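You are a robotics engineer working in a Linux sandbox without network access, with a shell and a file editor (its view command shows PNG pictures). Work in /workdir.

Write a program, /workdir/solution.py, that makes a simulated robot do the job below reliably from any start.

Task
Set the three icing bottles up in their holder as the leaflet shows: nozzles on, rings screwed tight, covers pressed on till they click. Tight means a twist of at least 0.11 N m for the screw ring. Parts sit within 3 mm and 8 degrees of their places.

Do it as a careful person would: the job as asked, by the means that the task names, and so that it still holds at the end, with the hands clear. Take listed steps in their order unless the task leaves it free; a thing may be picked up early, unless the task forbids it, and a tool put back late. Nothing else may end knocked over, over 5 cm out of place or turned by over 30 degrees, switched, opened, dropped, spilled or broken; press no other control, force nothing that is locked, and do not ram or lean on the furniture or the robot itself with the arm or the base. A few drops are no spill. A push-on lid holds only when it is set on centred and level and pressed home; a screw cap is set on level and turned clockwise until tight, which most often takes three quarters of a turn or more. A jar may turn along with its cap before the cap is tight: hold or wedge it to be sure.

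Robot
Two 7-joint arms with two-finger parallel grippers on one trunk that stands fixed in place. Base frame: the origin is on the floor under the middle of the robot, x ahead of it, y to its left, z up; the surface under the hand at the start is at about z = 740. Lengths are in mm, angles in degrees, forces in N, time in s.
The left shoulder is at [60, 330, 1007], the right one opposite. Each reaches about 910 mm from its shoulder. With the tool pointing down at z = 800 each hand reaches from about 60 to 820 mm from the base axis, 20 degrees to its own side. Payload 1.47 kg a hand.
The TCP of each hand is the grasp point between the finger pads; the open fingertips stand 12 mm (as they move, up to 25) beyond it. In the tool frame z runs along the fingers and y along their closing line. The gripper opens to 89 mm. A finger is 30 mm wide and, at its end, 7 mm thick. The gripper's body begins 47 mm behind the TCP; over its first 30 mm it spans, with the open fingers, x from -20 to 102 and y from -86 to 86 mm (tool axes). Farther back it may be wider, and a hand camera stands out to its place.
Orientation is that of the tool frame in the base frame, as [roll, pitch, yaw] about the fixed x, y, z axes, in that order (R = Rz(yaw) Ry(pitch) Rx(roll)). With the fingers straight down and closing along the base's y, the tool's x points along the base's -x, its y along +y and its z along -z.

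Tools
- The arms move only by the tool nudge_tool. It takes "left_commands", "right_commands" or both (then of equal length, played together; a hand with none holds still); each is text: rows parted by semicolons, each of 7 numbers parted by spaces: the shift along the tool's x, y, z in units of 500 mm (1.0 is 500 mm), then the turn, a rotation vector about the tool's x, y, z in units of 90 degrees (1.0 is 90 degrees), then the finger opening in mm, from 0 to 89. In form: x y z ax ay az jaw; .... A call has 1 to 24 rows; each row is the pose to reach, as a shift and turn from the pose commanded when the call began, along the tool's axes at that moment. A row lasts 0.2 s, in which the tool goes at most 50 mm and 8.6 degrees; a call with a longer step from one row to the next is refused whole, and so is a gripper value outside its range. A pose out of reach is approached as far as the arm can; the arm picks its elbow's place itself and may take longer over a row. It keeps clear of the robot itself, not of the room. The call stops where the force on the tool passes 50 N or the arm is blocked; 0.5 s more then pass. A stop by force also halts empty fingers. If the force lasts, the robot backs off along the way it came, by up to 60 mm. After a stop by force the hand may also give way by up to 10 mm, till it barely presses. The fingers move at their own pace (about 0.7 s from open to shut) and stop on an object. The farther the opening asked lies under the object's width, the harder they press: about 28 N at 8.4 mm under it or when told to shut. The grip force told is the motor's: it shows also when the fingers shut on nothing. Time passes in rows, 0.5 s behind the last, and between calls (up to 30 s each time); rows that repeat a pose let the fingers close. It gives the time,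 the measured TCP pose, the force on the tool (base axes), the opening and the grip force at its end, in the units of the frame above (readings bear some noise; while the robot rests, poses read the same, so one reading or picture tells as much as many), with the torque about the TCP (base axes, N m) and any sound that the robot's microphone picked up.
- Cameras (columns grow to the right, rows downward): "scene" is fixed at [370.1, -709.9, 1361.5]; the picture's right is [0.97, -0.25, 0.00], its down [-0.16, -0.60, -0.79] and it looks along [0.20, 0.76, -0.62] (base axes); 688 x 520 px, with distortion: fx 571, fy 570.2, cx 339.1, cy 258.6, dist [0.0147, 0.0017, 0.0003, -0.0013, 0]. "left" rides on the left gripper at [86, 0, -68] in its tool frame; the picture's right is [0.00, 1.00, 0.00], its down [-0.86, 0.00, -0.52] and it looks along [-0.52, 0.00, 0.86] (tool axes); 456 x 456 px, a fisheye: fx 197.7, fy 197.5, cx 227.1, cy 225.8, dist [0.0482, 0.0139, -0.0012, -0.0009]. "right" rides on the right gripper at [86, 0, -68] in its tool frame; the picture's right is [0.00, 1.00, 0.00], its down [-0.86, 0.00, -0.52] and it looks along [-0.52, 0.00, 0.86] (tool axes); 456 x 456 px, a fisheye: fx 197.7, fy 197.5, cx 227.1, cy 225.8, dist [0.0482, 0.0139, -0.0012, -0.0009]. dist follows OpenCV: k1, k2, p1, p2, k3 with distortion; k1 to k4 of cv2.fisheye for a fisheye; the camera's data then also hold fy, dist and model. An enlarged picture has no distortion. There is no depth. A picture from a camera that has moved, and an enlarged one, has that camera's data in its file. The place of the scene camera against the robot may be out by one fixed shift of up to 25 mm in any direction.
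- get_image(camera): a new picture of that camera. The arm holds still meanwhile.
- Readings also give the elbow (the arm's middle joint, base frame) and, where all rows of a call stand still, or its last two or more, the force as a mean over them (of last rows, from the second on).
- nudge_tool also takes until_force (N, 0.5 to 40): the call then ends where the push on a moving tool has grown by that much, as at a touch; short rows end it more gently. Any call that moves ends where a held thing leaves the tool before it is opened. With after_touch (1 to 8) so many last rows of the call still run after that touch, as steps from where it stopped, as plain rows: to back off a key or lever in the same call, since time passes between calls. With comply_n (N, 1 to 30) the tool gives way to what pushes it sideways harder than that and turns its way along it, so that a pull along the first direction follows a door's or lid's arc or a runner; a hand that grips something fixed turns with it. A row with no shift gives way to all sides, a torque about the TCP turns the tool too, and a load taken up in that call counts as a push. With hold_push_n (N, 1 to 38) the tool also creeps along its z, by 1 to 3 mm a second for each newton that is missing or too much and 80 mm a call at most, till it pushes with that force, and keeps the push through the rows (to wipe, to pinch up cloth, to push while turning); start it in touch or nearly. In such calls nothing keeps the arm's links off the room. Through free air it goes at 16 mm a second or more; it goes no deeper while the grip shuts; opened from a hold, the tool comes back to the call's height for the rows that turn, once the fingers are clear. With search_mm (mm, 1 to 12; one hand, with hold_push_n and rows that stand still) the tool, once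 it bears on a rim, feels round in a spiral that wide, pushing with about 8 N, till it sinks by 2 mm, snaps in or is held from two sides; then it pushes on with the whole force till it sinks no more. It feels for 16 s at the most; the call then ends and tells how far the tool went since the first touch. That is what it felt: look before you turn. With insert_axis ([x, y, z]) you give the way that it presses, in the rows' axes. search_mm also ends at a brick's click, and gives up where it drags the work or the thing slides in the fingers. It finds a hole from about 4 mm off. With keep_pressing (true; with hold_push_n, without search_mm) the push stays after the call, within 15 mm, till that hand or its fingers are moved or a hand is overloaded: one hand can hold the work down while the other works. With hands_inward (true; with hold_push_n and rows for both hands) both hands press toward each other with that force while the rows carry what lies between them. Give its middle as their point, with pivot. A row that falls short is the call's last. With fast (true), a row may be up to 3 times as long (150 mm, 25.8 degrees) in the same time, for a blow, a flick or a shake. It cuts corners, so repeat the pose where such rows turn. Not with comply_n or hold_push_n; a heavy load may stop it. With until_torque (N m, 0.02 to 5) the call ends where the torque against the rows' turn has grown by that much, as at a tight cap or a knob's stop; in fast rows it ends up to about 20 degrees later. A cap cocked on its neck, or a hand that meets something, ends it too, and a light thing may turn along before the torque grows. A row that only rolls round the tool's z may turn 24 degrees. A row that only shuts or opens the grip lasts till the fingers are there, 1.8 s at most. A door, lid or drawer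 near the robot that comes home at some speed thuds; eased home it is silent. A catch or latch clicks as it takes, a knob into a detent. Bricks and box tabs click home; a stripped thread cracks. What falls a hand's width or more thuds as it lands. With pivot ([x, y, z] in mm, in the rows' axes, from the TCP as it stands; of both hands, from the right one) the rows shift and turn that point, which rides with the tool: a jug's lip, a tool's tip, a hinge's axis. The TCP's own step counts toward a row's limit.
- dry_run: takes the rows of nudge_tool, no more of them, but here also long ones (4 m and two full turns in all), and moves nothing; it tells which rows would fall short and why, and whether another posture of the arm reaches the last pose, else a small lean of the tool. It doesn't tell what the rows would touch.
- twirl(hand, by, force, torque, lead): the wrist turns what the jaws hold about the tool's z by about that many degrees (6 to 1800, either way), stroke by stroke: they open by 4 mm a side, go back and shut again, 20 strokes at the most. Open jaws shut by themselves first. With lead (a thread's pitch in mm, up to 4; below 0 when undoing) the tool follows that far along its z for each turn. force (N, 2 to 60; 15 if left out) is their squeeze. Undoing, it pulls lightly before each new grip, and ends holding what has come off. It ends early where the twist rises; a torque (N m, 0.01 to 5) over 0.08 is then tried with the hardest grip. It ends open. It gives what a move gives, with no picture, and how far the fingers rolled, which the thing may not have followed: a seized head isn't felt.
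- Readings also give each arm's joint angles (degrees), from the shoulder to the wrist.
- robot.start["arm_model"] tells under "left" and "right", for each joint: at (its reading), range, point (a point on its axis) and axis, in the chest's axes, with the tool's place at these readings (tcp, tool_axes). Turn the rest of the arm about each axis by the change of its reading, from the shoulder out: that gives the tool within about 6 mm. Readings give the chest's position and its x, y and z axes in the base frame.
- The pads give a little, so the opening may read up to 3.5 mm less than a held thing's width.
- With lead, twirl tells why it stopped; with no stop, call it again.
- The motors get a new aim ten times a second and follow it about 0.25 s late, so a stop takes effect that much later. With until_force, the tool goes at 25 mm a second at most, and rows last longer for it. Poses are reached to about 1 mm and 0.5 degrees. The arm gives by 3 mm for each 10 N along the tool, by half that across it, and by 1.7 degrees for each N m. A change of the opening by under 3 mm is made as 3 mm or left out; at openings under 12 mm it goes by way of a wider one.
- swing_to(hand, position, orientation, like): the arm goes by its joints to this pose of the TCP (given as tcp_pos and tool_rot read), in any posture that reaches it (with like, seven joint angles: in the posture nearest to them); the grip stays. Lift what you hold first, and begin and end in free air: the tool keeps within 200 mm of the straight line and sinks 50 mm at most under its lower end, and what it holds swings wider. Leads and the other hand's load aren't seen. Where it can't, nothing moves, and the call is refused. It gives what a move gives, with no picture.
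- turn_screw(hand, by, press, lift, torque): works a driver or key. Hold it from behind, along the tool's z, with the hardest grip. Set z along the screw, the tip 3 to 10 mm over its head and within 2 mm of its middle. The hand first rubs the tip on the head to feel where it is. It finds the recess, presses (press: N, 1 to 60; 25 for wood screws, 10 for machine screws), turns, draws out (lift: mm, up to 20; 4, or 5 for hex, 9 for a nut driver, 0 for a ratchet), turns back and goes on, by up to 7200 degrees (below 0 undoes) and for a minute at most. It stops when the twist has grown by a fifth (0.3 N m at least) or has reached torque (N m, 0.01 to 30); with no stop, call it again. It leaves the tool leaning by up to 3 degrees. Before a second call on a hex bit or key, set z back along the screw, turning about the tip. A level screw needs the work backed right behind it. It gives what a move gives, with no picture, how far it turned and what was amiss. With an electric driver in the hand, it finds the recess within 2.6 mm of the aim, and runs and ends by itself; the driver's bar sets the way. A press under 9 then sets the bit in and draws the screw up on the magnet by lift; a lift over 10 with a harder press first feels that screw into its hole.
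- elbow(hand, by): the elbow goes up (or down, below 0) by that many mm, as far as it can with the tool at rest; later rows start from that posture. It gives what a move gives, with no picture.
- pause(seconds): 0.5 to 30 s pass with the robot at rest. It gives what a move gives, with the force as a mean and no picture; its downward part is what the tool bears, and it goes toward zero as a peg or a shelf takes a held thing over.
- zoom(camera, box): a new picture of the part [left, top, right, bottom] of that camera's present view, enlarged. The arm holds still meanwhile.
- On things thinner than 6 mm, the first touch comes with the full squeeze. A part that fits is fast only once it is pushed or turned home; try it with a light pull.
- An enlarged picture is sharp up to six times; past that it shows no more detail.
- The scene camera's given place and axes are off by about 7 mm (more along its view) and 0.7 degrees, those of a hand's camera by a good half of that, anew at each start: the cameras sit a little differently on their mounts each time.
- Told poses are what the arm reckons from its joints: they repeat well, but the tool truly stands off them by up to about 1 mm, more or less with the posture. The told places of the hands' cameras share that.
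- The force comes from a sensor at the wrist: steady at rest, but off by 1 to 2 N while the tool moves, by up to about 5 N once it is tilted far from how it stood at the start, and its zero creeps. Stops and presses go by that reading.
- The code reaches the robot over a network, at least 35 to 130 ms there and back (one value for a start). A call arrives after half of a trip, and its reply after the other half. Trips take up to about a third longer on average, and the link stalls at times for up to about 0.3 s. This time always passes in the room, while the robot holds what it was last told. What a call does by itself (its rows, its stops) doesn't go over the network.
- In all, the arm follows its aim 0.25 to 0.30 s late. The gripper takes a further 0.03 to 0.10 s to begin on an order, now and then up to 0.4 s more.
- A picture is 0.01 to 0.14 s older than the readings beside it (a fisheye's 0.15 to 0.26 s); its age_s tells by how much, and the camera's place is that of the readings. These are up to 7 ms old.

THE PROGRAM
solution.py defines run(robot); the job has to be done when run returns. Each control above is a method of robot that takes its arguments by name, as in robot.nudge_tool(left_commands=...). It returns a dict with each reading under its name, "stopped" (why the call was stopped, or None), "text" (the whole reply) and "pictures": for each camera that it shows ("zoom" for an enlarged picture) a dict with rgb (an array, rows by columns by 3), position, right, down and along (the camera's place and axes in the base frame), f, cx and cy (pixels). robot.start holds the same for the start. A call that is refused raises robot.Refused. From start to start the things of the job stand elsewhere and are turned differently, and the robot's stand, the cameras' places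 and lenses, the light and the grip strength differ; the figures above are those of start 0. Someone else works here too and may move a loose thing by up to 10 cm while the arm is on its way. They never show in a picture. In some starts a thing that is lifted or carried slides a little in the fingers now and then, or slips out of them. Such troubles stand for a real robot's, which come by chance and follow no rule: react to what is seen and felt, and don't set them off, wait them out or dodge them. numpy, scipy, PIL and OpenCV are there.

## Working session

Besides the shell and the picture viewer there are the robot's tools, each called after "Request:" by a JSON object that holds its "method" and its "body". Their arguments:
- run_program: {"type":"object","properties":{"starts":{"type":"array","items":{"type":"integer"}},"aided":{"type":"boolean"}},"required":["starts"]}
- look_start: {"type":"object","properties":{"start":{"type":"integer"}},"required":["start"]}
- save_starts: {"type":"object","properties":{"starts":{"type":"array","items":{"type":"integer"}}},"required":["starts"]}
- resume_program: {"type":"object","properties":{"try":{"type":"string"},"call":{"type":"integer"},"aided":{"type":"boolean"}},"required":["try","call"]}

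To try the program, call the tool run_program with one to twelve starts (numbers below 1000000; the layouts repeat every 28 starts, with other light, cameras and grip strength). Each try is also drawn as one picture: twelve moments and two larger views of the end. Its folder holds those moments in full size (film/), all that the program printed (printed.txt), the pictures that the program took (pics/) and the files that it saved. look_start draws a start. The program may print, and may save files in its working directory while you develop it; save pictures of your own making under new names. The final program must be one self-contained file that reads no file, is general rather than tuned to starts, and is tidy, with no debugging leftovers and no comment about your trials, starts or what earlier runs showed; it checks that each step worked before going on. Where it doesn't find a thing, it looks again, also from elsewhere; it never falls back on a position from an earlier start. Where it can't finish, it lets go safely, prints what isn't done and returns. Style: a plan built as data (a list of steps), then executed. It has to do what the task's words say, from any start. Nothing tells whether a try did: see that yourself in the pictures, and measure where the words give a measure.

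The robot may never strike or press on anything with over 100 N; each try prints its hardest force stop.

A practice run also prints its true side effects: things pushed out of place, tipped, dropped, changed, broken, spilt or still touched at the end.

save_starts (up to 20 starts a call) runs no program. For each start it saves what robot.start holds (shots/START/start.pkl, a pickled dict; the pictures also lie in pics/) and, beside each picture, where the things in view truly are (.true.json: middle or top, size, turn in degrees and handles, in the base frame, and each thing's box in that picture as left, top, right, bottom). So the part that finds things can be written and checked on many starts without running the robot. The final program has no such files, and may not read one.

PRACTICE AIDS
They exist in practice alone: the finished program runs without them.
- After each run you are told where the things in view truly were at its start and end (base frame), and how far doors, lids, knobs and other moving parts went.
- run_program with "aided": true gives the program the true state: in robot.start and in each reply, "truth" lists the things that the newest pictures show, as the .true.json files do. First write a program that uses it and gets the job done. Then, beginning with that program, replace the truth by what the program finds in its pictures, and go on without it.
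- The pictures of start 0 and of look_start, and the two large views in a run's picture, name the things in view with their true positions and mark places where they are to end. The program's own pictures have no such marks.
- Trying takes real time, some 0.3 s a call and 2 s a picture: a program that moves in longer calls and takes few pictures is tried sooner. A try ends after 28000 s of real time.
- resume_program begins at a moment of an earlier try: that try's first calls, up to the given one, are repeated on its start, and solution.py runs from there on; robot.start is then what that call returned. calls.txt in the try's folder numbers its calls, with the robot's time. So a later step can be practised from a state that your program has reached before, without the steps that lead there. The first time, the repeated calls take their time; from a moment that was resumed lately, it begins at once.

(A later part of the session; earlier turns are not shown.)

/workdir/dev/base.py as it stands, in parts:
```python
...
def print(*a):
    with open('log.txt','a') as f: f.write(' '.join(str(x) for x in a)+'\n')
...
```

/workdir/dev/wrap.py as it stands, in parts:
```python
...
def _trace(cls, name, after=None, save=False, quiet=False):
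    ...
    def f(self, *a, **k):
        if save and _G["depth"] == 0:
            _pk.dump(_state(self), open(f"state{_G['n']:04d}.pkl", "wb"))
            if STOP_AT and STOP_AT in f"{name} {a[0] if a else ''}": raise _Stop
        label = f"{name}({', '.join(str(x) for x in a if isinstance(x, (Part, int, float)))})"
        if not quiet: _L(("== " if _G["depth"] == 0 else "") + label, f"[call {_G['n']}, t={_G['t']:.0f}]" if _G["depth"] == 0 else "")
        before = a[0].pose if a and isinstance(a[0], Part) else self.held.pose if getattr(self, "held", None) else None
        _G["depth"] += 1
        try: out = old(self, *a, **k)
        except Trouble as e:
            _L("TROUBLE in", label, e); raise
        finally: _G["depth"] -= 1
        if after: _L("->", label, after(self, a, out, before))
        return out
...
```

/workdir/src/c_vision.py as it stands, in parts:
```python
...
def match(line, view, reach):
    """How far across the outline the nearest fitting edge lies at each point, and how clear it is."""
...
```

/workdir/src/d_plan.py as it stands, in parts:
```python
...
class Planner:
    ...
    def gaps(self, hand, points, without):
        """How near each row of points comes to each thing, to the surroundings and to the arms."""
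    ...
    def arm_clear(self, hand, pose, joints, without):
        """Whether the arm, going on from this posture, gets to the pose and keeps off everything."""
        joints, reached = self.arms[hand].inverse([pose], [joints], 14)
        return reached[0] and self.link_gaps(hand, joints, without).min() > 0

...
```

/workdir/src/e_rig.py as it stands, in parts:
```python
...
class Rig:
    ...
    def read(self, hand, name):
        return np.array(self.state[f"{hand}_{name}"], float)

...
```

Request:
{"method": "run_program", "body": {"starts": [4,5,6,7,8,9,10,11], "aided": true}}

```text
start 4: the program ran to its end; ended at 873 s after 575 calls; force stops 0; side effects: none; picture: runs/018_start4/film.png
truly, at the start (base frame, mm): bottle holder middle [658.0, 4.0, 755.0], turned -88.0 degrees; icing bottle middle [410.0, -47.0, 791.0], turned -120.0 degrees; round nozzle middle [750.0, 83.0, 758.0], turned 97.0 degrees; icing bottle middle [432.0, 43.0, 791.0], turned 81.0 degrees; star nozzle middle [502.0, 256.0, 759.0], turned 63.0 degrees; icing bottle middle [742.0, 189.0, 791.0], turned 73.0 degrees; grass nozzle middle [456.0, 175.0, 756.0], turned 86.0 degrees; screw ring middle [556.0, -235.0, 753.0], turned -127.0 degrees; nozzle cover middle [549.0, -89.0, 756.0], turned 66.0 degrees; screw ring middle [769.0, -201.0, 753.0], turned 19.0 degrees; nozzle cover middle [471.0, -140.0, 756.0], turned 8.0 degrees; screw ring middle [567.0, 45.0, 753.0], turned -142.0 degrees; nozzle cover middle [637.0, -186.0, 756.0], turned 169.0 degrees; stitch wheel middle [568.0, -328.0, 763.0], turned -90.0 degrees; edge wheel middle [568.0, -412.0, 763.0], turned -90.0 degrees; wavy wheel middle [658.0, -328.0, 763.0], turned -90.0 degrees
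truly, at the end (base frame, mm): bottle holder middle [656.0, 6.0, 755.0], turned -93.0 degrees; icing bottle middle [660.0, 91.0, 797.0], turned 117.0 degrees; round nozzle middle [659.0, 91.0, 856.0], turned -126.0 degrees; icing bottle middle [656.0, 5.0, 797.0], turned 172.0 degrees; star nozzle middle [656.0, 5.0, 857.0], turned -160.0 degrees; icing bottle middle [652.0, -79.0, 797.0], turned -153.0 degrees; grass nozzle middle [652.0, -79.0, 854.0], turned -86.0 degrees; screw ring middle [660.0, 91.0, 836.0], turned 86.0 degrees; nozzle cover middle [660.0, 91.0, 864.0], turned 167.0 degrees; screw ring middle [656.0, 5.0, 836.0], turned -175.0 degrees; nozzle cover middle [656.0, 5.0, 864.0], turned 167.0 degrees; screw ring middle [652.0, -79.0, 836.0], turned 140.0 degrees; nozzle cover middle [652.0, -79.0, 864.0], turned 157.0 degrees; folded blue t-shirt middle [588.0, 471.0, 771.0], turned -89.0 degrees; edge wheel middle [568.0, -412.0, 763.0], turned -90.0 degrees; folded blue t-shirt middle [598.0, 475.0, 750.0], turned -91.0 degrees
mount red round: the red bottle is not where it was
All done.

start 5: the program ran to its end; ended at 787 s after 481 calls; force stops 0; side effects: none; picture: runs/018_start5/film.png
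truly, at the start (base frame, mm): bottle holder middle [474.0, 21.0, 755.0], turned -44.0 degrees; icing bottle middle [663.0, 151.0, 791.0], turned 102.0 degrees; round nozzle middle [705.0, 231.0, 758.0], turned 75.0 degrees; icing bottle middle [723.0, -124.0, 791.0], turned -59.0 degrees; star nozzle middle [784.0, -24.0, 759.0], turned -24.0 degrees; icing bottle middle [601.0, 250.0, 791.0], turned 160.0 degrees; grass nozzle middle [531.0, 279.0, 756.0], turned -83.0 degrees; screw ring middle [399.0, -189.0, 753.0], turned 47.0 degrees; nozzle cover middle [495.0, -139.0, 756.0], turned 161.0 degrees; screw ring middle [575.0, -193.0, 753.0], turned -36.0 degrees; nozzle cover middle [708.0, 44.0, 756.0], turned -24.0 degrees; screw ring middle [709.0, -197.0, 753.0], turned -95.0 degrees; nozzle cover middle [817.0, -192.0, 756.0], turned 62.0 degrees; stitch wheel middle [618.0, -328.0, 763.0], turned -90.0 degrees; edge wheel middle [618.0, -412.0, 763.0], turned -90.0 degrees; wavy wheel middle [708.0, -328.0, 763.0], turned -90.0 degrees
truly, at the end (base frame, mm): bottle holder middle [475.0, 20.0, 755.0], turned -44.0 degrees; icing bottle middle [414.0, 79.0, 797.0], turned -63.0 degrees; round nozzle middle [414.0, 79.0, 856.0], turned -123.0 degrees; icing bottle middle [475.0, 20.0, 797.0], turned 105.0 degrees; star nozzle middle [475.0, 20.0, 857.0], turned -144.0 degrees; icing bottle middle [536.0, -39.0, 797.0], turned -55.0 degrees; grass nozzle middle [536.0, -39.0, 854.0], turned 121.0 degrees; screw ring middle [414.0, 79.0, 836.0], turned -88.0 degrees; nozzle cover middle [414.0, 79.0, 864.0], turned -156.0 degrees; screw ring middle [475.0, 20.0, 836.0], turned 67.0 degrees; nozzle cover middle [475.0, 20.0, 864.0], turned 52.0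 degrees; screw ring middle [536.0, -39.0, 836.0], turned -39.0 degrees; nozzle cover middle [536.0, -39.0, 864.0], turned 77.0 degrees; folded blue t-shirt middle [638.0, 471.0, 771.0], turned -89.0 degrees; edge wheel middle [618.0, -412.0, 763.0], turned -90.0 degrees
All done.

start 6: the program ran to its end; ended at 866 s after 538 calls; force stops 0; side effects: none; picture: runs/018_start6/film.png
truly, at the start (base frame, mm): bottle holder middle [590.0, -51.0, 755.0], turned -92.0 degrees; icing bottle middle [454.0, 137.0, 791.0], turned -78.0 degrees; round nozzle middle [418.0, 58.0, 758.0], turned -87.0 degrees; icing bottle middle [689.0, 215.0, 791.0], turned -40.0 degrees; star nozzle middle [364.0, 167.0, 759.0], turned 27.0 degrees; icing bottle middle [541.0, 172.0, 791.0], turned 35.0 degrees; grass nozzle middle [620.0, 153.0, 756.0], turned -89.0 degrees; screw ring middle [417.0, -32.0, 753.0], turned 173.0 degrees; nozzle cover middle [701.0, -28.0, 756.0], turned -5.0 degrees; screw ring middle [488.0, -44.0, 753.0], turned 103.0 degrees; nozzle cover middle [652.0, -251.0, 756.0], turned 126.0 degrees; screw ring middle [393.0, -205.0, 753.0], turned -44.0 degrees; nozzle cover middle [718.0, -176.0, 756.0], turned 36.0 degrees; folded blue t-shirt middle [538.0, 421.0, 771.0], turned -89.0 degrees; stitch wheel middle [518.0, -378.0, 763.0], turned -90.0 degrees; folded blue t-shirt middle [548.0, 425.0, 750.0], turned -91.0 degrees
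truly, at the end (base frame, mm): bottle holder middle [591.0, -55.0, 755.0], turned -90.0 degrees; icing bottle middle [592.0, 30.0, 797.0], turned 68.0 degrees; round nozzle middle [592.0, 30.0, 856.0], turned 91.0 degrees; icing bottle middle [591.0, -54.0, 797.0], turned 144.0 degrees; star nozzle middle [592.0, -55.0, 857.0], turned -117.0 degrees; icing bottle middle [592.0, -139.0, 797.0], turned -150.0 degrees; grass nozzle middle [591.0, -139.0, 854.0], turned 72.0 degrees; screw ring middle [592.0, 30.0, 837.0], turned -7.0 degrees; nozzle cover middle [592.0, 30.0, 864.0], turned 137.0 degrees; screw ring middle [591.0, -54.0, 836.0], turned -103.0 degrees; nozzle cover middle [591.0, -54.0, 864.0], turned 162.0 degrees; screw ring middle [592.0, -139.0, 837.0], turned -168.0 degrees; nozzle cover middle [592.0, -139.0, 864.0], turned 127.0 degrees; edge wheel middle [518.0, -462.0, 763.0], turned -90.0 degrees; folded blue t-shirt middle [538.0, 421.0, 771.0], turned -89.0 degrees; stitch wheel middle [518.0, -378.0, 763.0], turned -90.0 degrees
mount blue bottle: the blue bottle is not where it was
mount green cover: the green cover is not where it was
All done.

start 7: the program ran to its end; ended at 805 s after 511 calls; force stops 0; side effects: none; picture: runs/018_start7/film.png
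truly, at the start (base frame, mm): bottle holder middle [519.0, 165.0, 755.0], turned 8.0 degrees; icing bottle middle [395.0, -25.0, 791.0], turned -96.0 degrees; round nozzle middle [573.0, 268.0, 758.0], turned -97.0 degrees; icing bottle middle [741.0, 273.0, 791.0], turned 58.0 degrees; star nozzle middle [777.0, -92.0, 759.0], turned 127.0 degrees; icing bottle middle [339.0, 213.0, 791.0], turned -117.0 degrees; grass nozzle middle [721.0, 92.0, 756.0], turned -150.0 degrees; screw ring middle [664.0, 6.0, 753.0], turned 137.0 degrees; nozzle cover middle [585.0, -8.0, 756.0], turned 30.0 degrees; screw ring middle [474.0, 39.0, 753.0], turned -92.0 degrees; nozzle cover middle [420.0, -173.0, 756.0], turned 51.0 degrees; screw ring middle [646.0, -128.0, 753.0], turned -78.0 degrees; nozzle cover middle [505.0, -128.0, 756.0], turned -39.0 degrees; folded blue t-shirt middle [588.0, 470.0, 771.0], turned -89.0 degrees; folded blue t-shirt middle [598.0, 474.0, 750.0], turned -91.0 degrees; stitch wheel middle [568.0, -328.0, 763.0], turned -90.0 degrees
truly, at the end (base frame, mm): bottle holder middle [520.0, 169.0, 755.0], turned 5.0 degrees; icing bottle middle [436.0, 161.0, 797.0], turned 131.0 degrees; round nozzle middle [436.0, 160.0, 856.0], turned 142.0 degrees; icing bottle middle [520.0, 168.0, 797.0], turned -154.0 degrees; star nozzle middle [520.0, 168.0, 857.0], turned -44.0 degrees; icing bottle middle [605.0, 176.0, 797.0], turned 113.0 degrees; screw ring middle [436.0, 161.0, 836.0], turned 5.0 degrees; nozzle cover middle [436.0, 161.0, 864.0], turned -159.0 degrees; screw ring middle [520.0, 168.0, 836.0], turned 147.0 degrees; nozzle cover middle [520.0, 168.0, 864.0], turned -88.0 degrees; screw ring middle [605.0, 176.0, 836.0],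 turned 151.0 degrees; nozzle cover middle [605.0, 176.0, 864.0], turned -64.0 degrees; folded blue t-shirt middle [588.0, 470.0, 771.0], turned -89.0 degrees; edge wheel middle [568.0, -412.0, 763.0], turned -90.0 degrees; folded blue t-shirt middle [598.0, 474.0, 750.0], turned -91.0 degrees; stitch wheel middle [568.0, -328.0, 763.0], turned -90.0 degrees
mount red bottle: the red bottle is not in the fingers as it should be
mount red bottle: the red bottle is not in the fingers as it should be
All done.

start 8: the program ran to its end; ended at 858 s after 593 calls; force stops 0; side effects: none; picture: runs/018_start8/film.png
truly, at the start (base frame, mm): bottle holder middle [674.0, -96.0, 755.0], turned -90.0 degrees; icing bottle middle [497.0, 68.0, 791.0], turned -135.0 degrees; round nozzle middle [788.0, 159.0, 758.0], turned 137.0 degrees; icing bottle middle [689.0, 149.0, 791.0], turned 67.0 degrees; star nozzle middle [591.0, -14.0, 759.0], turned 152.0 degrees; icing bottle middle [612.0, 116.0, 791.0], turned 73.0 degrees; grass nozzle middle [428.0, 63.0, 756.0], turned 149.0 degrees; screw ring middle [533.0, -77.0, 753.0], turned 101.0 degrees; nozzle cover middle [458.0, -336.0, 756.0], turned 90.0 degrees; screw ring middle [772.0, -14.0, 753.0], turned 175.0 degrees; nozzle cover middle [447.0, -46.0, 756.0], turned 56.0 degrees; screw ring middle [425.0, -123.0, 753.0], turned 132.0 degrees; nozzle cover middle [511.0, -176.0, 756.0], turned -155.0 degrees; stitch wheel middle [568.0, -428.0, 763.0], turned -90.0 degrees; folded blue t-shirt middle [588.0, 371.0, 771.0], turned -89.0 degrees; wavy wheel middle [658.0, -428.0, 763.0], turned -90.0 degrees
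truly, at the end (base frame, mm): bottle holder middle [672.0, -96.0, 755.0], turned -90.0 degrees; icing bottle middle [672.0, -11.0, 797.0], turned 87.0 degrees; icing bottle middle [673.0, -96.0, 797.0], turned -153.0 degrees; star nozzle middle [673.0, -96.0, 857.0], turned 96.0 degrees; icing bottle middle [672.0, -181.0, 797.0], turned -63.0 degrees; grass nozzle middle [672.0, -181.0, 854.0], turned -1.0 degrees; screw ring middle [672.0, -11.0, 836.0], turned -38.0 degrees; nozzle cover middle [672.0, -11.0, 864.0], turned 140.0 degrees; screw ring middle [673.0, -96.0, 836.0], turned 85.0 degrees; nozzle cover middle [673.0, -96.0, 864.0], turned 177.0 degrees; screw ring middle [672.0, -181.0, 836.0], turned -78.0 degrees; nozzle cover middle [672.0, -181.0, 864.0], turned -177.0 degrees; edge wheel middle [568.0, -512.0, 763.0], turned -90.0 degrees; stitch wheel middle [568.0, -428.0, 763.0], turned -90.0 degrees; folded blue t-shirt middle [588.0, 371.0, 771.0], turned -89.0 degrees; folded blue t-shirt middle [598.0, 375.0, 750.0], turned -91.0 degrees
mount red ring: the blue cover is not where it was
mount red ring: the blue cover is not where it was
mount blue ring: the blue ring is not where it was
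All done.

start 9: the program ran to its end; ended at 742 s after 462 calls; force stops 0; side effects: none; picture: runs/018_start9/film.png
truly, at the start (base frame, mm): bottle holder middle [482.0, 51.0, 755.0], turned 160.0 degrees; icing bottle middle [751.0, -26.0, 791.0], turned -76.0 degrees; round nozzle middle [661.0, -214.0, 758.0], turned -141.0 degrees; icing bottle middle [763.0, 56.0, 791.0], turned 144.0 degrees; star nozzle middle [660.0, 41.0, 759.0], turned 134.0 degrees; icing bottle middle [665.0, 120.0, 791.0], turned -166.0 degrees; grass nozzle middle [512.0, 182.0, 756.0], turned -4.0 degrees; screw ring middle [524.0, -316.0, 753.0], turned 109.0 degrees; nozzle cover middle [699.0, -307.0, 756.0], turned 176.0 degrees; screw ring middle [556.0, -199.0, 753.0], turned 101.0 degrees; nozzle cover middle [682.0, -128.0, 756.0], turned -4.0 degrees; screw ring middle [444.0, -206.0, 753.0], turned -56.0 degrees; nozzle cover middle [599.0, -118.0, 756.0], turned -28.0 degrees; folded blue t-shirt middle [588.0, 371.0, 771.0], turned -89.0 degrees; folded blue t-shirt middle [598.0, 375.0, 750.0], turned -91.0 degrees; stitch wheel middle [568.0, -428.0, 763.0], turned -90.0 degrees
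truly, at the end (base frame, mm): bottle holder middle [483.0, 53.0, 755.0], turned 161.0 degrees; icing bottle middle [563.0, 25.0, 797.0], turned 58.0 degrees; round nozzle middle [563.0, 24.0, 856.0], turned -22.0 degrees; icing bottle middle [483.0, 52.0, 797.0], turned -8.0 degrees; star nozzle middle [484.0, 51.0, 857.0], turned -17.0 degrees; icing bottle middle [402.0, 79.0, 797.0], turned 78.0 degrees; grass nozzle middle [402.0, 80.0, 854.0], turned -149.0 degrees; screw ring middle [563.0, 25.0, 836.0], turned -177.0 degrees; nozzle cover middle [563.0, 25.0, 864.0], turned -99.0 degrees; screw ring middle [483.0, 52.0, 836.0], turned -97.0 degrees; nozzle cover middle [483.0, 52.0, 864.0], turned -87.0 degrees; screw ring middle [402.0, 79.0, 836.0], turned 83.0 degrees; nozzle cover middle [402.0, 79.0, 864.0], turned -172.0 degrees; edge wheel middle [568.0, -512.0, 763.0], turned -90.0 degrees; stitch wheel middle [568.0, -428.0, 763.0], turned -90.0 degrees; folded blue t-shirt middle [588.0, 371.0, 771.0], turned -89.0 degrees
screw blue ring: the blue ring is not where it was
All done.

start 10: the program ran to its end; ended at 718 s after 481 calls; force stops 0; side effects: none; picture: runs/018_start10/film.png
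truly, at the start (base frame, mm): bottle holder middle [657.0, -23.0, 755.0], turned 96.0 degrees; icing bottle middle [648.0, 247.0, 791.0], turned 7.0 degrees; round nozzle middle [617.0, 154.0, 758.0], turned 159.0 degrees; icing bottle middle [516.0, 171.0, 791.0], turned 160.0 degrees; star nozzle middle [472.0, 55.0, 759.0], turned 65.0 degrees; icing bottle middle [703.0, 174.0, 791.0], turned 175.0 degrees; grass nozzle middle [568.0, 69.0, 756.0], turned -73.0 degrees; screw ring middle [541.0, -12.0, 753.0], turned 2.0 degrees; nozzle cover middle [467.0, -186.0, 756.0], turned 90.0 degrees; screw ring middle [653.0, -216.0, 753.0], turned 85.0 degrees; nozzle cover middle [469.0, -62.0, 756.0], turned -57.0 degrees; screw ring middle [755.0, 47.0, 753.0], turned -173.0 degrees; nozzle cover middle [778.0, -94.0, 756.0], turned 14.0 degrees; stitch wheel middle [568.0, -328.0, 763.0], turned -90.0 degrees; edge wheel middle [568.0, -412.0, 763.0], turned -90.0 degrees; wavy wheel middle [658.0, -328.0, 763.0], turned -90.0 degrees
truly, at the end (base frame, mm): bottle holder middle [659.0, -23.0, 755.0], turned 96.0 degrees; icing bottle middle [667.0, -106.0, 797.0], turned 148.0 degrees; round nozzle middle [668.0, -106.0, 856.0], turned -2.0 degrees; icing bottle middle [658.0, -23.0, 797.0], turned -21.0 degrees; star nozzle middle [658.0, -23.0, 857.0], turned -70.0 degrees; icing bottle middle [650.0, 61.0, 797.0], turned -52.0 degrees; grass nozzle middle [650.0, 61.0, 854.0], turned 43.0 degrees; screw ring middle [667.0, -106.0, 837.0], turned 147.0 degrees; nozzle cover middle [667.0, -106.0, 864.0], turned -158.0 degrees; screw ring middle [658.0, -23.0, 836.0], turned -96.0 degrees; nozzle cover middle [658.0, -23.0, 864.0], turned 172.0 degrees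; screw ring middle [650.0, 61.0, 836.0], turned 5.0 degrees; nozzle cover middle [650.0, 61.0, 864.0], turned 126.0 degrees; folded blue t-shirt middle [588.0, 471.0, 771.0], turned -89.0 degrees; edge wheel middle [568.0, -412.0, 763.0], turned -90.0 degrees; folded blue t-shirt middle [598.0, 475.0, 750.0], turned -91.0 degrees
All done.

start 11: the program ran to its end; ended at 919 s after 568 calls; force stops 0; side effects: none; picture: runs/018_start11/film.png
truly, at the start (base frame, mm): bottle holder middle [642.0, 19.0, 755.0], turned -84.0 degrees; icing bottle middle [747.0, -33.0, 791.0], turned -169.0 degrees; round nozzle middle [743.0, 125.0, 758.0], turned 155.0 degrees; icing bottle middle [674.0, 202.0, 791.0], turned -20.0 degrees; star nozzle middle [532.0, 259.0, 759.0], turned 117.0 degrees; icing bottle middle [473.0, 75.0, 791.0], turned -112.0 degrees; grass nozzle middle [551.0, 197.0, 756.0], turned 7.0 degrees; screw ring middle [765.0, -102.0, 753.0], turned 146.0 degrees; nozzle cover middle [498.0, -25.0, 756.0], turned 79.0 degrees; screw ring middle [547.0, 129.0, 753.0], turned -71.0 degrees; nozzle cover middle [425.0, -43.0, 756.0], turned 88.0 degrees; screw ring middle [724.0, -242.0, 753.0], turned 3.0 degrees; nozzle cover middle [531.0, -135.0, 756.0], turned 163.0 degrees; stitch wheel middle [568.0, -328.0, 763.0], turned -90.0 degrees; wavy wheel middle [658.0, -328.0, 763.0], turned -90.0 degrees; edge wheel middle [568.0, -412.0, 763.0], turned -90.0 degrees
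truly, at the end (base frame, mm): bottle holder middle [643.0, 19.0, 755.0], turned -86.0 degrees; icing bottle middle [638.0, 104.0, 797.0], turned 19.0 degrees; round nozzle middle [638.0, 104.0, 856.0], turned -62.0 degrees; icing bottle middle [643.0, 19.0, 797.0], turned -170.0 degrees; star nozzle middle [643.0, 19.0, 857.0], turned -48.0 degrees; icing bottle middle [650.0, -65.0, 797.0], turned 94.0 degrees; grass nozzle middle [650.0, -65.0, 854.0], turned -117.0 degrees; screw ring middle [638.0, 104.0, 837.0], turned -39.0 degrees; nozzle cover middle [638.0, 104.0, 864.0], turned 97.0 degrees; screw ring middle [643.0, 19.0, 836.0], turned 64.0 degrees; nozzle cover middle [643.0, 19.0, 864.0], turned -163.0 degrees; screw ring middle [650.0, -65.0, 837.0], turned -160.0 degrees; nozzle cover middle [650.0, -65.0, 864.0], turned -147.0 degrees; folded blue t-shirt middle [588.0, 471.0, 771.0], turned -89.0 degrees; edge wheel middle [568.0, -412.0, 763.0], turned -90.0 degrees; folded blue t-shirt middle [598.0, 475.0, 750.0], turned -91.0 degrees
mount blue bottle: no arm can bring the blue bottle to its place
mount blue bottle: no arm can bring the blue bottle to its place
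mount blue bottle: no arm can bring the blue bottle to its place
mount blue bottle: no arm can bring the blue bottle to its place
All done.
```

```bash
cd /workdir; cat > dev/rep.py <<'EOF'
"""rep.py RUN: margins of each try"""
import sys,glob,re
for d in sorted(glob.glob(f'/workdir/runs/{sys.argv[1]}*'),key=lambda s:int(s.split('start')[-1])):
    L=open(d+'/log.txt').read().splitlines(); print('#####',d.split('/')[-1],L[-1])
    step=''; gaps=[]; tw=[]; likes=[]; ev=[]; last=''; Fmax=0; costs=[]
    for l in L:
        if l.startswith('== '):
            step=l[3:].split(' [')[0]
            if step.startswith('screw'): tw.append([])
            if step.startswith('press'): ev.append('PRESS '+l)
        m=re.match(r'\s*#(\d+)',l)
        if m: last=m[1]
        if m:=re.search(r'F= \[(.*?)\]',l):
            f=[float(v) for v in m[1].split(',')]; Fmax=max(Fmax,(f[0]**2+f[1]**2)**.5)
        if m:=re.search(r'lower\(.*gap (\S+)',l): gaps.append(m[1])
        if m:=re.search(r'twist\(\) (\S+)',l): tw[-1].append(m[1][1:4] if m[1][0]=='0' else '-')
        if m:=re.search(r'sweep\(.*lean=(\S+) angle=(\S+)',l): tw[-1].append(f'<{m[1]}/{m[2]}>')
        if m:=re.search(r'route\(.*cost=(\S+) lean=(\S+) direct=(\S)',l): costs.append(m[1]+('' if m[3]=='T' else '*'))
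        if (m:=re.search(r'(refind|sits)\((.*?)\) (\w* ?)like=(\S+)',l)) and float(m[4])<0.38: likes.append(f'#{last} {m[1]} {m[2]} {m[3]}{m[4]}')
        if (m:=re.search(r'refit_held.*sup=(\S+).*tool=\[(.*?)\] turn=\[(.*?)\]',l)):
            t=[float(v) for v in m[2].split(',')]; r=[float(v) for v in m[3].split(',')]
            if float(m[1])<0.36 or max(map(abs,t))>2.5 or max(map(abs,r))>3: ev.append(f'#{last} {step} '+l.strip()[3:])
        if 'TROUBLE' in l and not (ev and ev[-1].startswith(f'#{last} T')): ev.append(f'#{last} TROUBLE {step}: '+l.split('TROUBLE in')[1])
        if 'feel_in' in l or 'REFUSED' in l: ev.append(f'#{last} {step} '+l.strip()[:150])
        if 'STOP' in l and 'as much as was asked' not in l: ev.append(f'#{last} {step} '+l[l.index('STOP'):])
        if 'HEARD' in l and 'snap' not in l: ev.append(f'#{last} {step} '+l[l.index('HEARD'):])
        if (m:=re.search(r'high by (\S+)',l)) and abs(float(m[1]))>1.5: ev.append(f'#{last} {step} high by {m[1]}')
        if re.search(r'low_way.* None|arm_clear.*False',l): ev.append(f'#{last} {step} '+l.strip())
    print(' gaps',' '.join(gaps),'| costs',' '.join(costs),'| Fside',round(Fmax)); print(' twist',' || '.join(' '.join(t) for t in tw))
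    if likes: print(' weak',likes)
    for e in ev: print('  ',e[:210])
EOF
python3 dev/rep.py 018
```

```text
##### 018_start4 END calls=575 sim=872 real=1964
 gaps -0.4 19.0 -0.0 -0.3 -1.0 -0.1 0.9 2.5 1.1 -0.1 5.2 1.5 5.0 6.0 | costs 3 5 7 10 5 7 5 10 9 8 14 13 13 | Fside 8
 twist <0/320> .01 .00 .00 .02 .05 .08 <0/320> .12 .15 || <0/320> .01 .01 .01 .00 .06 <0/320> .12 .15 || <0/310> .02 .01 .03 .02 .11 <0/310> .14 .21
 weak ['#65 refind round nozzle 0.3', '#82 refind round nozzle 0.36', '#129 refind round nozzle 0.36', '#131 refind round nozzle 0.36', '#146 refind star nozzle 0.36', '#574 sits blue cover True 0.37']
   #58 mount(blue bottle) feel_in()
   #92 TROUBLE mount(round nozzle):  refind(red bottle) the red bottle is not where it was
   #174 mount(grass nozzle) refit_held() sup=0.43 moved=[1.2, 2.4, 1.1] tool=[2.6, -0.2, -1.1] turn=[-0.3, 0.4, 0.0] err=[0.3, 2.1, 0.3] ttilt=1
   #492 mount(red cover) feel_in()
   #536 mount(green cover) feel_in()
   #543 mount(green cover) feel_in()
##### 018_start5 END calls=481 sim=787 real=1739
 gaps -0.3 -0.1 -0.4 -1.0 -0.1 -0.3 0.6 0.8 0.7 4.7 3.5 -0.7 6.1 0.5 -1.3 | costs 3 5 3 5 10 6 6 6 6 11 5* 11 14* 12 | Fside 8
 twist <0/310> .03 .03 .03 .04 .15 <0/320> .02 || <0/310> .02 - .00 .01 .11 <0/320> .15 || <0/320> .02 .00 .01 .02 .09 <0/320> .19
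 weak ['#29 refind round nozzle 0.32']
   #201 screw(red ring) STOP stopped in row 2 (right hand): the torque grew by the amount asked; the commanded pose is  
   #365 mount(red cover) feel_in()
   #371 mount(red cover) feel_in()
   #409 mount(blue cover) feel_in()
##### 018_start6 END calls=538 sim=866 real=1963
 gaps 0.5 -0.2 0.3 -0.5 0.5 -0.3 3.4 3.6 0.5 6.3 2.5 3.5 0.1 -0.7 | costs 3 8 4 5 5 5 7 6 7 6 20 14 6* 7* 10 | Fside 6
 twist <0/320> .02 .01 .02 .02 .13 <0/320> .17 || <0/310> .02 .01 .00 .03 .12 <0/310> .18 || <0/320> .04 .03 .02 .03 .14 <0/320> .15
 weak ['#26 sits blue bottle False 0.11', '#29 refind star nozzle 0.35', '#74 refind star nozzle 0.37', '#92 refind round nozzle 0.35', '#92 refind star nozzle 0.32']
   #46 TROUBLE mount(blue bottle):  refind(blue bottle) the blue bottle is not where it was
   #175 mount(red ring) feel_in()
   #253 mount(blue ring) feel_in()
   #399 mount(red cover) -> low_way(red cover) None
   #405 mount(red cover) feel_in()
   #434 mount(blue cover) feel_in()
   #444 TROUBLE mount(green cover):  refind(green cover) the green cover is not where it was
##### 018_start7 END calls=511 sim=805 real=1844
 gaps 0.3 -0.3 -0.5 -0.5 0.1 0.4 5.4 47.1 0.9 0.7 5.7 -0.3 3.6 | costs 3 3 4 5 5 6 9 7 7 6 9 12 11 11 | Fside 9
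 twist <0/310> .02 .02 .02 .03 .14 <0/310> .01 || <0/320> .00 - .00 .01 .16 <0/320> .18 || <0/310> .02 .02 .02 .01 .08 <0/310> .18
 weak ['#64 sits red bottle False 0.08', '#102 sits red bottle False 0.12', '#122 refind round nozzle 0.35', '#156 refind round nozzle 0.36', '#435 refind red ring 0.36']
   #37 mount(red bottle) STOP stopped in row 6 (left hand): the held thing left the tool; the commanded pose is now the  
   #37 TROUBLE mount(red bottle):  carry(35.0) the red bottle is not in the fingers as it should be
   #75 mount(red bottle) STOP stopped in row 5 (left hand): the held thing left the tool; the commanded pose is now the  
   #75 TROUBLE mount(red bottle):  carry(35.0) the red bottle is not in the fingers as it should be
   #222 mount(red ring) feel_in()
   #278 screw(red ring) STOP stopped in row 2 (right hand): the torque grew by the amount asked; the commanded pose is  
   #295 mount(blue ring) feel_in()
   #296 mount(blue ring) STOP stopped in row 2 (left hand): it sank and bears again, or is held from two sides; the comm 
   #437 mount(red cover) feel_in()
   #438 mount(red cover) STOP stopped in row 2 (left hand): it sank and bears again, or is held from two sides; the comm 
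   #478 mount(green cover) feel_in()
##### 018_start8 END calls=593 sim=858 real=1974
 gaps -0.1 1.3 -0.2 0.0 0.5 -0.3 7.9 1.1 0.8 2.1 -0.2 3.4 | costs 5 8 5 9 8 5 7 7 7 26 15 6 11 12 12 | Fside 9
 twist <0/310> .02 .01 - .01 .05 .06 <0/310> .15 .21 || <0/320> - .01 .00 .00 .05 .06 <0/320> .17 || <0/310> .01 - - .03 .07 <0/310> .19
 weak ['#46 refind round nozzle 0.35', '#64 refind round nozzle 0.33', '#327 sits star nozzle True 0.37']
   #135 TROUBLE mount(red ring):  refind(blue cover) the blue cover is not where it was
   #163 TROUBLE mount(red ring):  refind(blue cover) the blue cover is not where it was
   #203 mount(red ring) feel_in()
   #204 mount(red ring) STOP stopped in row 2 (right hand): it sank and bears again, or is held from two sides; the com 
   #301 TROUBLE mount(blue ring):  refind(blue ring) the blue ring is not where it was
   #559 mount(green cover) feel_in()
##### 018_start9 END calls=462 sim=742 real=1659
 gaps 0.4 0.1 -0.1 -0.7 0.5 0.8 0.7 2.9 0.7 4.4 0.5 4.6 | costs 7 7 4 5 6 6 6 5 5 11 16 12 | Fside 9
 twist <0/320> .02 .00 .01 .02 .07 <0/320> .18 || <0/310> || <0/310> .02 .00 .02 .01 .10 <0/310> .17 || <0/320> .02 .02 .01 .02 .07 <0/310> .02
 weak ['#28 refind star nozzle 0.35', '#81 refind round nozzle 0.34', '#223 sits blue ring True 0.34']
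   #227 TROUBLE screw(blue ring):  refind(blue ring) the blue ring is not where it was
   #373 screw(green ring) STOP stopped in row 2 (left hand): the torque grew by the amount asked; the commanded pose is n 
   #390 mount(red cover) feel_in()
   #430 mount(green cover) feel_in()
##### 018_start10 END calls=481 sim=718 real=1577
 gaps -0.2 -0.1 -0.5 -0.9 1.4 0.7 0.8 0.8 1.2 -0.3 -0.2 -1.0 -0.1 | costs 7 5 5 8 6 8 6 9 14 10 12 18* 11 | Fside 6
 twist <0/320> .02 .02 .01 .01 .08 <0/320> .18 || <0/310> .03 .02 .03 .02 .06 <0/310> .15 || <0/310> .01 .03 .00 .00 .08 <0/310> .16
 weak ['#29 refind round nozzle 0.37', '#80 refind round nozzle 0.37']
##### 018_start11 END calls=568 sim=919 real=1942
 gaps -0.7 -0.2 -0.5 -0.1 -0.1 0.1 0.6 0.9 2.5 -0.9 -1.2 7.2 | costs 6 4 4 7 5 7 10 9 7 11 11 11 | Fside 6
 twist <0/320> .02 .02 .01 .02 .06 <0/320> .16 || <0/310> - .02 .01 .01 .10 <0/320> .20 || <0/310> .03 .01 .02 .00 .09 <0/310> .16
 weak ['#26 sits blue bottle False 0.12', '#182 refind round nozzle 0.37']
   #43 TROUBLE mount(blue bottle):  route(blue bottle) no arm can bring the blue bottle to its place
   #68 TROUBLE mount(blue bottle):  route(blue bottle) no arm can bring the blue bottle to its place
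   #93 TROUBLE mount(blue bottle):  route(blue bottle) no arm can bring the blue bottle to its place
   #118 TROUBLE mount(blue bottle):  route(blue bottle) no arm can bring the blue bottle to its place
   #531 mount(green cover) refit_held() sup=0.48 moved=[2.6, 0.6, 3.9] tool=[-4.1, -0.8, 1.7] turn=[0.0, -1.2, -0.1] err=[2.9, 0.7, 3.3] ttilt=0
   #533 mount(green cover) feel_in()
   #534 mount(green cover) STOP stopped in row 2 (left hand): it sank and bears again, or is held from two sides; the comm 
```

```bash
cd /workdir && cat > dev/lg.sh <<'EOF'
#!/bin/bash
# lg.sh RUN from to : log lines between call numbers
awk -v a=$2 -v b=$3 '{ if (match($0,/^ *#[0-9]+/)) { n=substr($0,RSTART,RLENGTH); gsub(/[ #]/,"",n); n+=0 } if (n>=a && n<=b) print }' /workdir/runs/$1*/log.txt | grep -v "TEXT time" | sed -E 's/ q= \[[^]]*\]//; s/; the commanded.*//; s/stopped in row/row/; s/the force on the tool changed by as much as was asked/touch/; s/, /,/g' | cut -c1-${4:-230}
EOF
chmod +x dev/lg.sh; dev/lg.sh 018_start4 50 66; dev/lg.sh 018_start4 88 93; echo; dev/lg.sh 018_start7 288 300
```

```text
      #50 79.4 nudge l n=15 d=[-13.8,-0.3,66.1] a=[0.0,0.2,-0.0] j=58 {'until_force': 6} p= [433.5,41.5,810.2] [179.6,-12.1,-29.9] F= [-0.2,-0.2,-0.1] T= [0.03,-0.03,0.02] w= 58.0 0.0  
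    -> reach(blue bottle) high by 0.6
    #51 80.9 nudge l n=1 d=[-0.0,0.0,0.0] a=[-0.0,0.0,-0.0] j=0  p= [433.5,41.5,810.4] [179.6,-12.1,-29.9] F= [-0.3,-0.3,0.0] T= [0.03,-0.02,0.02] w= 44.0 26.3  
    #52 look l r=76 px=0.40 age=0.237
  -> take(blue bottle) err=[1.2,-0.5,0.0] ttilt=0 tilt=0.2 corr=[3.8,0.7,0.5]
  insert() 
    carry(35.0) 
      -> low_way(blue bottle) [828,847,857,859]
      #53 82.1 nudge l n=1 d=[3.8,0.1,-17.6] a=[-0.0,0.0,-0.0] j=0  p= [433.6,41.9,828.0] [179.6,-12.1,-29.9] F= [-0.2,-0.3,-1.4] T= [0.05,-0.04,0.02] w= 44.0 26.7  
      #54 85.1 nudge l n=11 d=[217.0,-79.2,14.9] a=[-6.4,-0.1,29.3] j=0  p= [659.5,3.3,858.4] [179.8,-12.4,-60.0] F= [-0.1,0.0,-1.5] T= [0.01,-0.01,0.01] w= 44.0 26.6  
      -> arm_clear(blue bottle) True
      #55 85.9 nudge l n=1 d=[-1.2,-0.2,6.9] a=[-0.3,-0.1,-0.1] j=0  p= [660.3,2.9,853.0] [179.3,-12.4,-59.9] F= [-0.2,-0.1,-1.1] T= [0.01,-0.03,0.01] w= 44.0 26.9  
    #56 look l r=70 px=0.32 age=0.249
    -> refit_held() sup=0.56 moved=[-0.4,0.7,-0.2] tool=[-0.8,-0.0,0.0] turn=[0.0,-0.1,0.0] err=[0.6,-1.4,0.4] ttilt=0
    -> refind(wooden holder) like=0.62 moved=[-0.1,-1.1,0.0] err=[1.4,-0.9,0.0] ttilt=0
      #57 86.9 nudge l n=1 d=[0.9,1.0,1.7] a=[0.1,-0.1,0.0] j=0  p= [659.3,0.8,850.0] [179.4,-11.9,-59.9] F= [-0.3,-0.2,-1.5] T= [0.02,-0.02,0.02] w= 44.0 27.6  
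      #58 89.2 nudge l n=16 d=[-7.8,-1.3,36.6] a=[0.0,0.4,0.0] j=0 {'until_force': 4} p= [659.5,1.8,835.6] [179.7,-12.4,-60.0] F= [-0.2,-0.1,-1.4] T= [0.02,-0.03,0.02] w= 44.0 27.3 STOP row 8 (left hand): touch; the c 
    -> lower(35.0) gap 19.0
    feel_in() 
      #59 107.6 nudge l n=2 d=[-0.0,0.0,-0.0] a=[-0.0,-0.0,0.0] j=0 {'hold_push_n': 8,'search_mm': 4} p= [660.4,1.7,816.3] [179.7,-12.6,-59.2] F= [-0.5,1.4,6.0] T= [0.02,-0.02,-0.03] w= 44.0 26.7  
    release() 
      #60 108.3 nudge l n=1 d=[0.8,-0.1,-4.6] a=[0.0,-0.0,0.0] j=0  p= [659.3,2.3,816.5] [179.7,-12.5,-60.0] F= [0.2,-0.7,0.7] T= [-0.14,-0.15,0.0] w= 44.0 26.7  
      #61 109.3 nudge l n=1 d=[-0.0,0.0,0.0] a=[-0.0,0.0,-0.0] j=58  p= [659.1,2.2,816.1] [179.8,-12.1,-60.0] F= [-0.3,0.1,-0.1] T= [-0.02,-0.03,0.01] w= 58.0 0.1  
      #62 110.8 nudge l n=4 d=[26.5,0.4,-123.5] a=[0.0,0.0,-0.0] j=58  p= [658.5,3.5,941.4] [179.5,-12.1,-59.9] F= [-0.2,0.0,-0.6] T= [-0.01,-0.04,0.01] w= 58.0 0.0  
    #63 look l r=96 px=0.44 age=0.22
    -> sits(blue bottle) True like=0.56 off=[-1.4,1.1,-0.0] err=[-0.0,-0.8,-0.0] ttilt=0
== mount(green bottle) [call 63,t=111]
  -> route(green bottle) left cost=7 lean=24 direct=True
  take(green bottle) 
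    reach(green bottle) 
      #64 113.2 swing l to=[741.3,189.1,943.7] like=[11,29,0,90,2,37,-5]  p= [741.1,189.9,943.8] [-179.9,-23.9,-15.0] F= [-0.1,0.1,0.0] T= [0.0,-0.01,0.0] w= 58.0 0.0  
      #65 look l r=150 px=0.73 age=0.227
      -> refind(round nozzle) like=0.3 moved=[1.4,2.3,0.0] err=[1.2,2.8,0.0] ttilt=0
      -> refind(green bottle) like=0.48 moved=[1.2,1.8,0.0] err=[1.6,1.6,0.0] ttilt=0
      #66 114.5 nudge l n=3 d=[-25.3,-1.2,59.7] a=[-0.1,0.1,-0.0] j=58  p= [743.0,190.2,878.3] [-180.0,-23.9,-15.1] F= [-0.3,0.0,0.0] T= [0.01,-0.03,0.02] w= 58.0 0.0  
    #88 look l r=42 px=0.20 age=0.218
  -> take(round nozzle) err=[0.8,-1.2,0.0] ttilt=0 tilt=0.1 corr=[3.7,0.7,0.6]
  insert() 
    carry(19.0) 
      -> low_way(round nozzle) [807,884,897]
      #89 144.9 nudge l n=1 d=[7.8,0.2,-35.6] a=[-0.0,-0.0,-0.0] j=0  p= [751.2,83.8,808.9] [179.8,-12.4,-30.0] F= [-0.1,-0.3,0.1] T= [0.05,-0.01,0.02] w= 21.6 27.1  
      #90 147.3 nudge l n=8 d=[-63.2,44.5,-104.0] a=[3.2,-0.1,-14.6] j=0  p= [656.7,87.2,895.7] [179.7,-12.1,-14.8] F= [-0.3,-0.3,-0.3] T= [0.04,-0.03,0.0] w= 21.6 27.0  
      -> arm_clear(round nozzle) True
      #91 148.1 nudge l n=1 d=[-2.1,-0.4,7.5] a=[0.0,0.2,0.2] j=0  p= [656.2,87.2,888.5] [179.7,-12.1,-14.9] F= [-0.2,-0.2,-0.3] T= [0.02,-0.04,0.01] w= 21.6 26.8  
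    #92 look l r=70 px=0.34 age=0.239
    -> refit_held() sup=0.38 moved=[0.2,-0.0,-0.8] tool=[0.1,-0.1,0.8] turn=[-0.2,-0.3,-0.0] err=[1.9,-1.0,-0.2] ttilt=0
      TROUBLE in refind(red bottle) the red bottle is not where it was
    TROUBLE in insert() the red bottle is not where it was
  TROUBLE in mount(round nozzle) the red bottle is not where it was
== recover() [call 92,t=148]
  lay_down() 
    carry(20) 
      -> low_way(round nozzle) [898,897,858,818]
      #93 149.2 nudge l n=1 d=[2.0,0.0,-9.3] a=[-0.0,0.0,-0.0] j=0  p= [655.6,87.5,897.4] [179.8,-12.0,-14.9] F= [-0.2,-0.3,-0.4] T= [0.04,-0.04,0.01] w= 21.6 27.3  

    #288 430.8 nudge l n=1 d=[0.0,0.0,0.0] a=[-0.0,0.0,0.0] j=0  p= [474.1,38.2,767.7] [179.9,-0.1,-75.1] F= [-0.1,0.4,-0.1] T= [-0.06,-0.01,0.01] w= 38.0 24.1  
    #289 look l r=43 px=0.20 age=0.245
  -> take(blue ring) err=[-0.1,-0.2,-0.5] ttilt=0 tilt=0.1 corr=[-2.9,1.5,-1.4]
  insert() 
    carry(52.0) 
      -> low_way(blue ring) [785,842,893,904]
      #290 431.8 nudge l n=1 d=[0.0,0.0,-17.6] a=[-0.0,0.0,0.0] j=0  p= [474.7,38.4,786.2] [179.7,0.0,-75.1] F= [0.0,0.3,0.1] T= [-0.04,-0.01,0.02] w= 38.0 23.4  
      #291 434.6 nudge l n=11 d=[-111.7,-78.4,-124.9] a=[0.3,0.4,-75.0] j=0  p= [522.1,166.9,909.5] [179.8,-0.2,0.0] F= [0.4,0.3,0.1] T= [-0.03,0.05,0.01] w= 38.0 24.0  
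      -> arm_clear(blue ring) True
      #292 435.4 nudge l n=1 d=[0.3,0.2,-1.2] a=[0.1,0.0,0.1] j=0  p= [521.7,166.4,911.2] [179.8,-0.2,-0.2] F= [-0.1,0.3,0.2] T= [-0.04,-0.02,0.01] w= 38.0 23.9  
    #293 look l r=70 px=0.34 age=0.224
    -> refit_held() sup=0.51 moved=[0.6,-0.7,-0.3] tool=[0.6,0.7,0.3] turn=[-0.1,-0.2,0.0] err=[0.8,-0.3,-0.2] ttilt=0
    -> refind(blue bottle) like=0.56 moved=[-1.2,-0.6,0.0] err=[0.7,-0.9,0.0] ttilt=0
      #294 436.4 nudge l n=1 d=[-1.1,-0.4,0.2] a=[0.2,0.2,0.0] j=0  p= [520.6,166.8,910.9] [-179.8,-0.3,-0.2] F= [-0.1,0.2,-0.2] T= [-0.02,-0.02,0.01] w= 38.0 23.4  
      #295 437.9 nudge l n=24 d=[-0.3,0.2,55.9] a=[-0.2,0.1,0.0] j=0 {'until_force': 4} p= [521.3,166.8,906.1] [-179.7,-0.3,-0.2] F= [-0.2,0.2,1.0] T= [0.01,-0.03,0.01] w= 38.0 23.9 STOP row 5 (left hand): touch; the c 
    -> lower(52.0) gap 47.1
    feel_in() 
      #296 456.4 nudge l n=2 d=[0.0,0.0,0.0] a=[-0.0,-0.0,-0.0] j=0 {'hold_push_n': 8,'search_mm': 4} p= [523.4,168.1,866.7] [179.6,0.7,-0.1] F= [-0.2,-0.1,0.5] T= [-0.01,0.09,0.02] w= 38.0 23.8 STOP row 2 (left hand): it sank and
    #297 457.1 nudge l n=1 d=[-0.5,0.3,-44.2] a=[0.0,-0.0,-0.0] j=0  p= [523.6,168.4,910.9] [179.7,0.5,-0.2] F= [0.0,0.0,0.1] T= [0.01,-0.01,0.02] w= 38.0 23.8  
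    #298 look l r=70 px=0.35 age=0.24
    -> refit_held() sup=0.53 moved=[-0.1,0.0,0.3] tool=[-0.0,-0.0,-0.3] turn=[-0.1,-0.5,-0.0] err=[0.4,-0.3,-0.3] ttilt=1
    -> refind(blue bottle) like=0.58 moved=[-1.4,0.4,0.0] err=[-0.7,-0.5,0.0] ttilt=0
      #299 458.1 nudge l n=1 d=[-4.5,1.3,0.2] a=[0.4,1.4,0.0] j=0  p= [519.3,166.1,910.6] [180.0,-0.7,-0.1] F= [-0.1,0.2,0.2] T= [-0.03,-0.01,0.01] w= 38.0 23.6  
      #300 463.6 nudge l n=24 d=[-0.9,-1.0,55.9] a=[0.1,0.2,0.1] j=0 {'until_force': 4} p= [519.0,167.8,859.6] [180.0,-0.6,-0.1] F= [-0.1,0.3,0.9] T= [-0.06,0.0,0.01] w= 38.0 23.9 STOP row 24 (left hand): touch; the  
    -> lower(52.0) gap 0.9
    release() 
```

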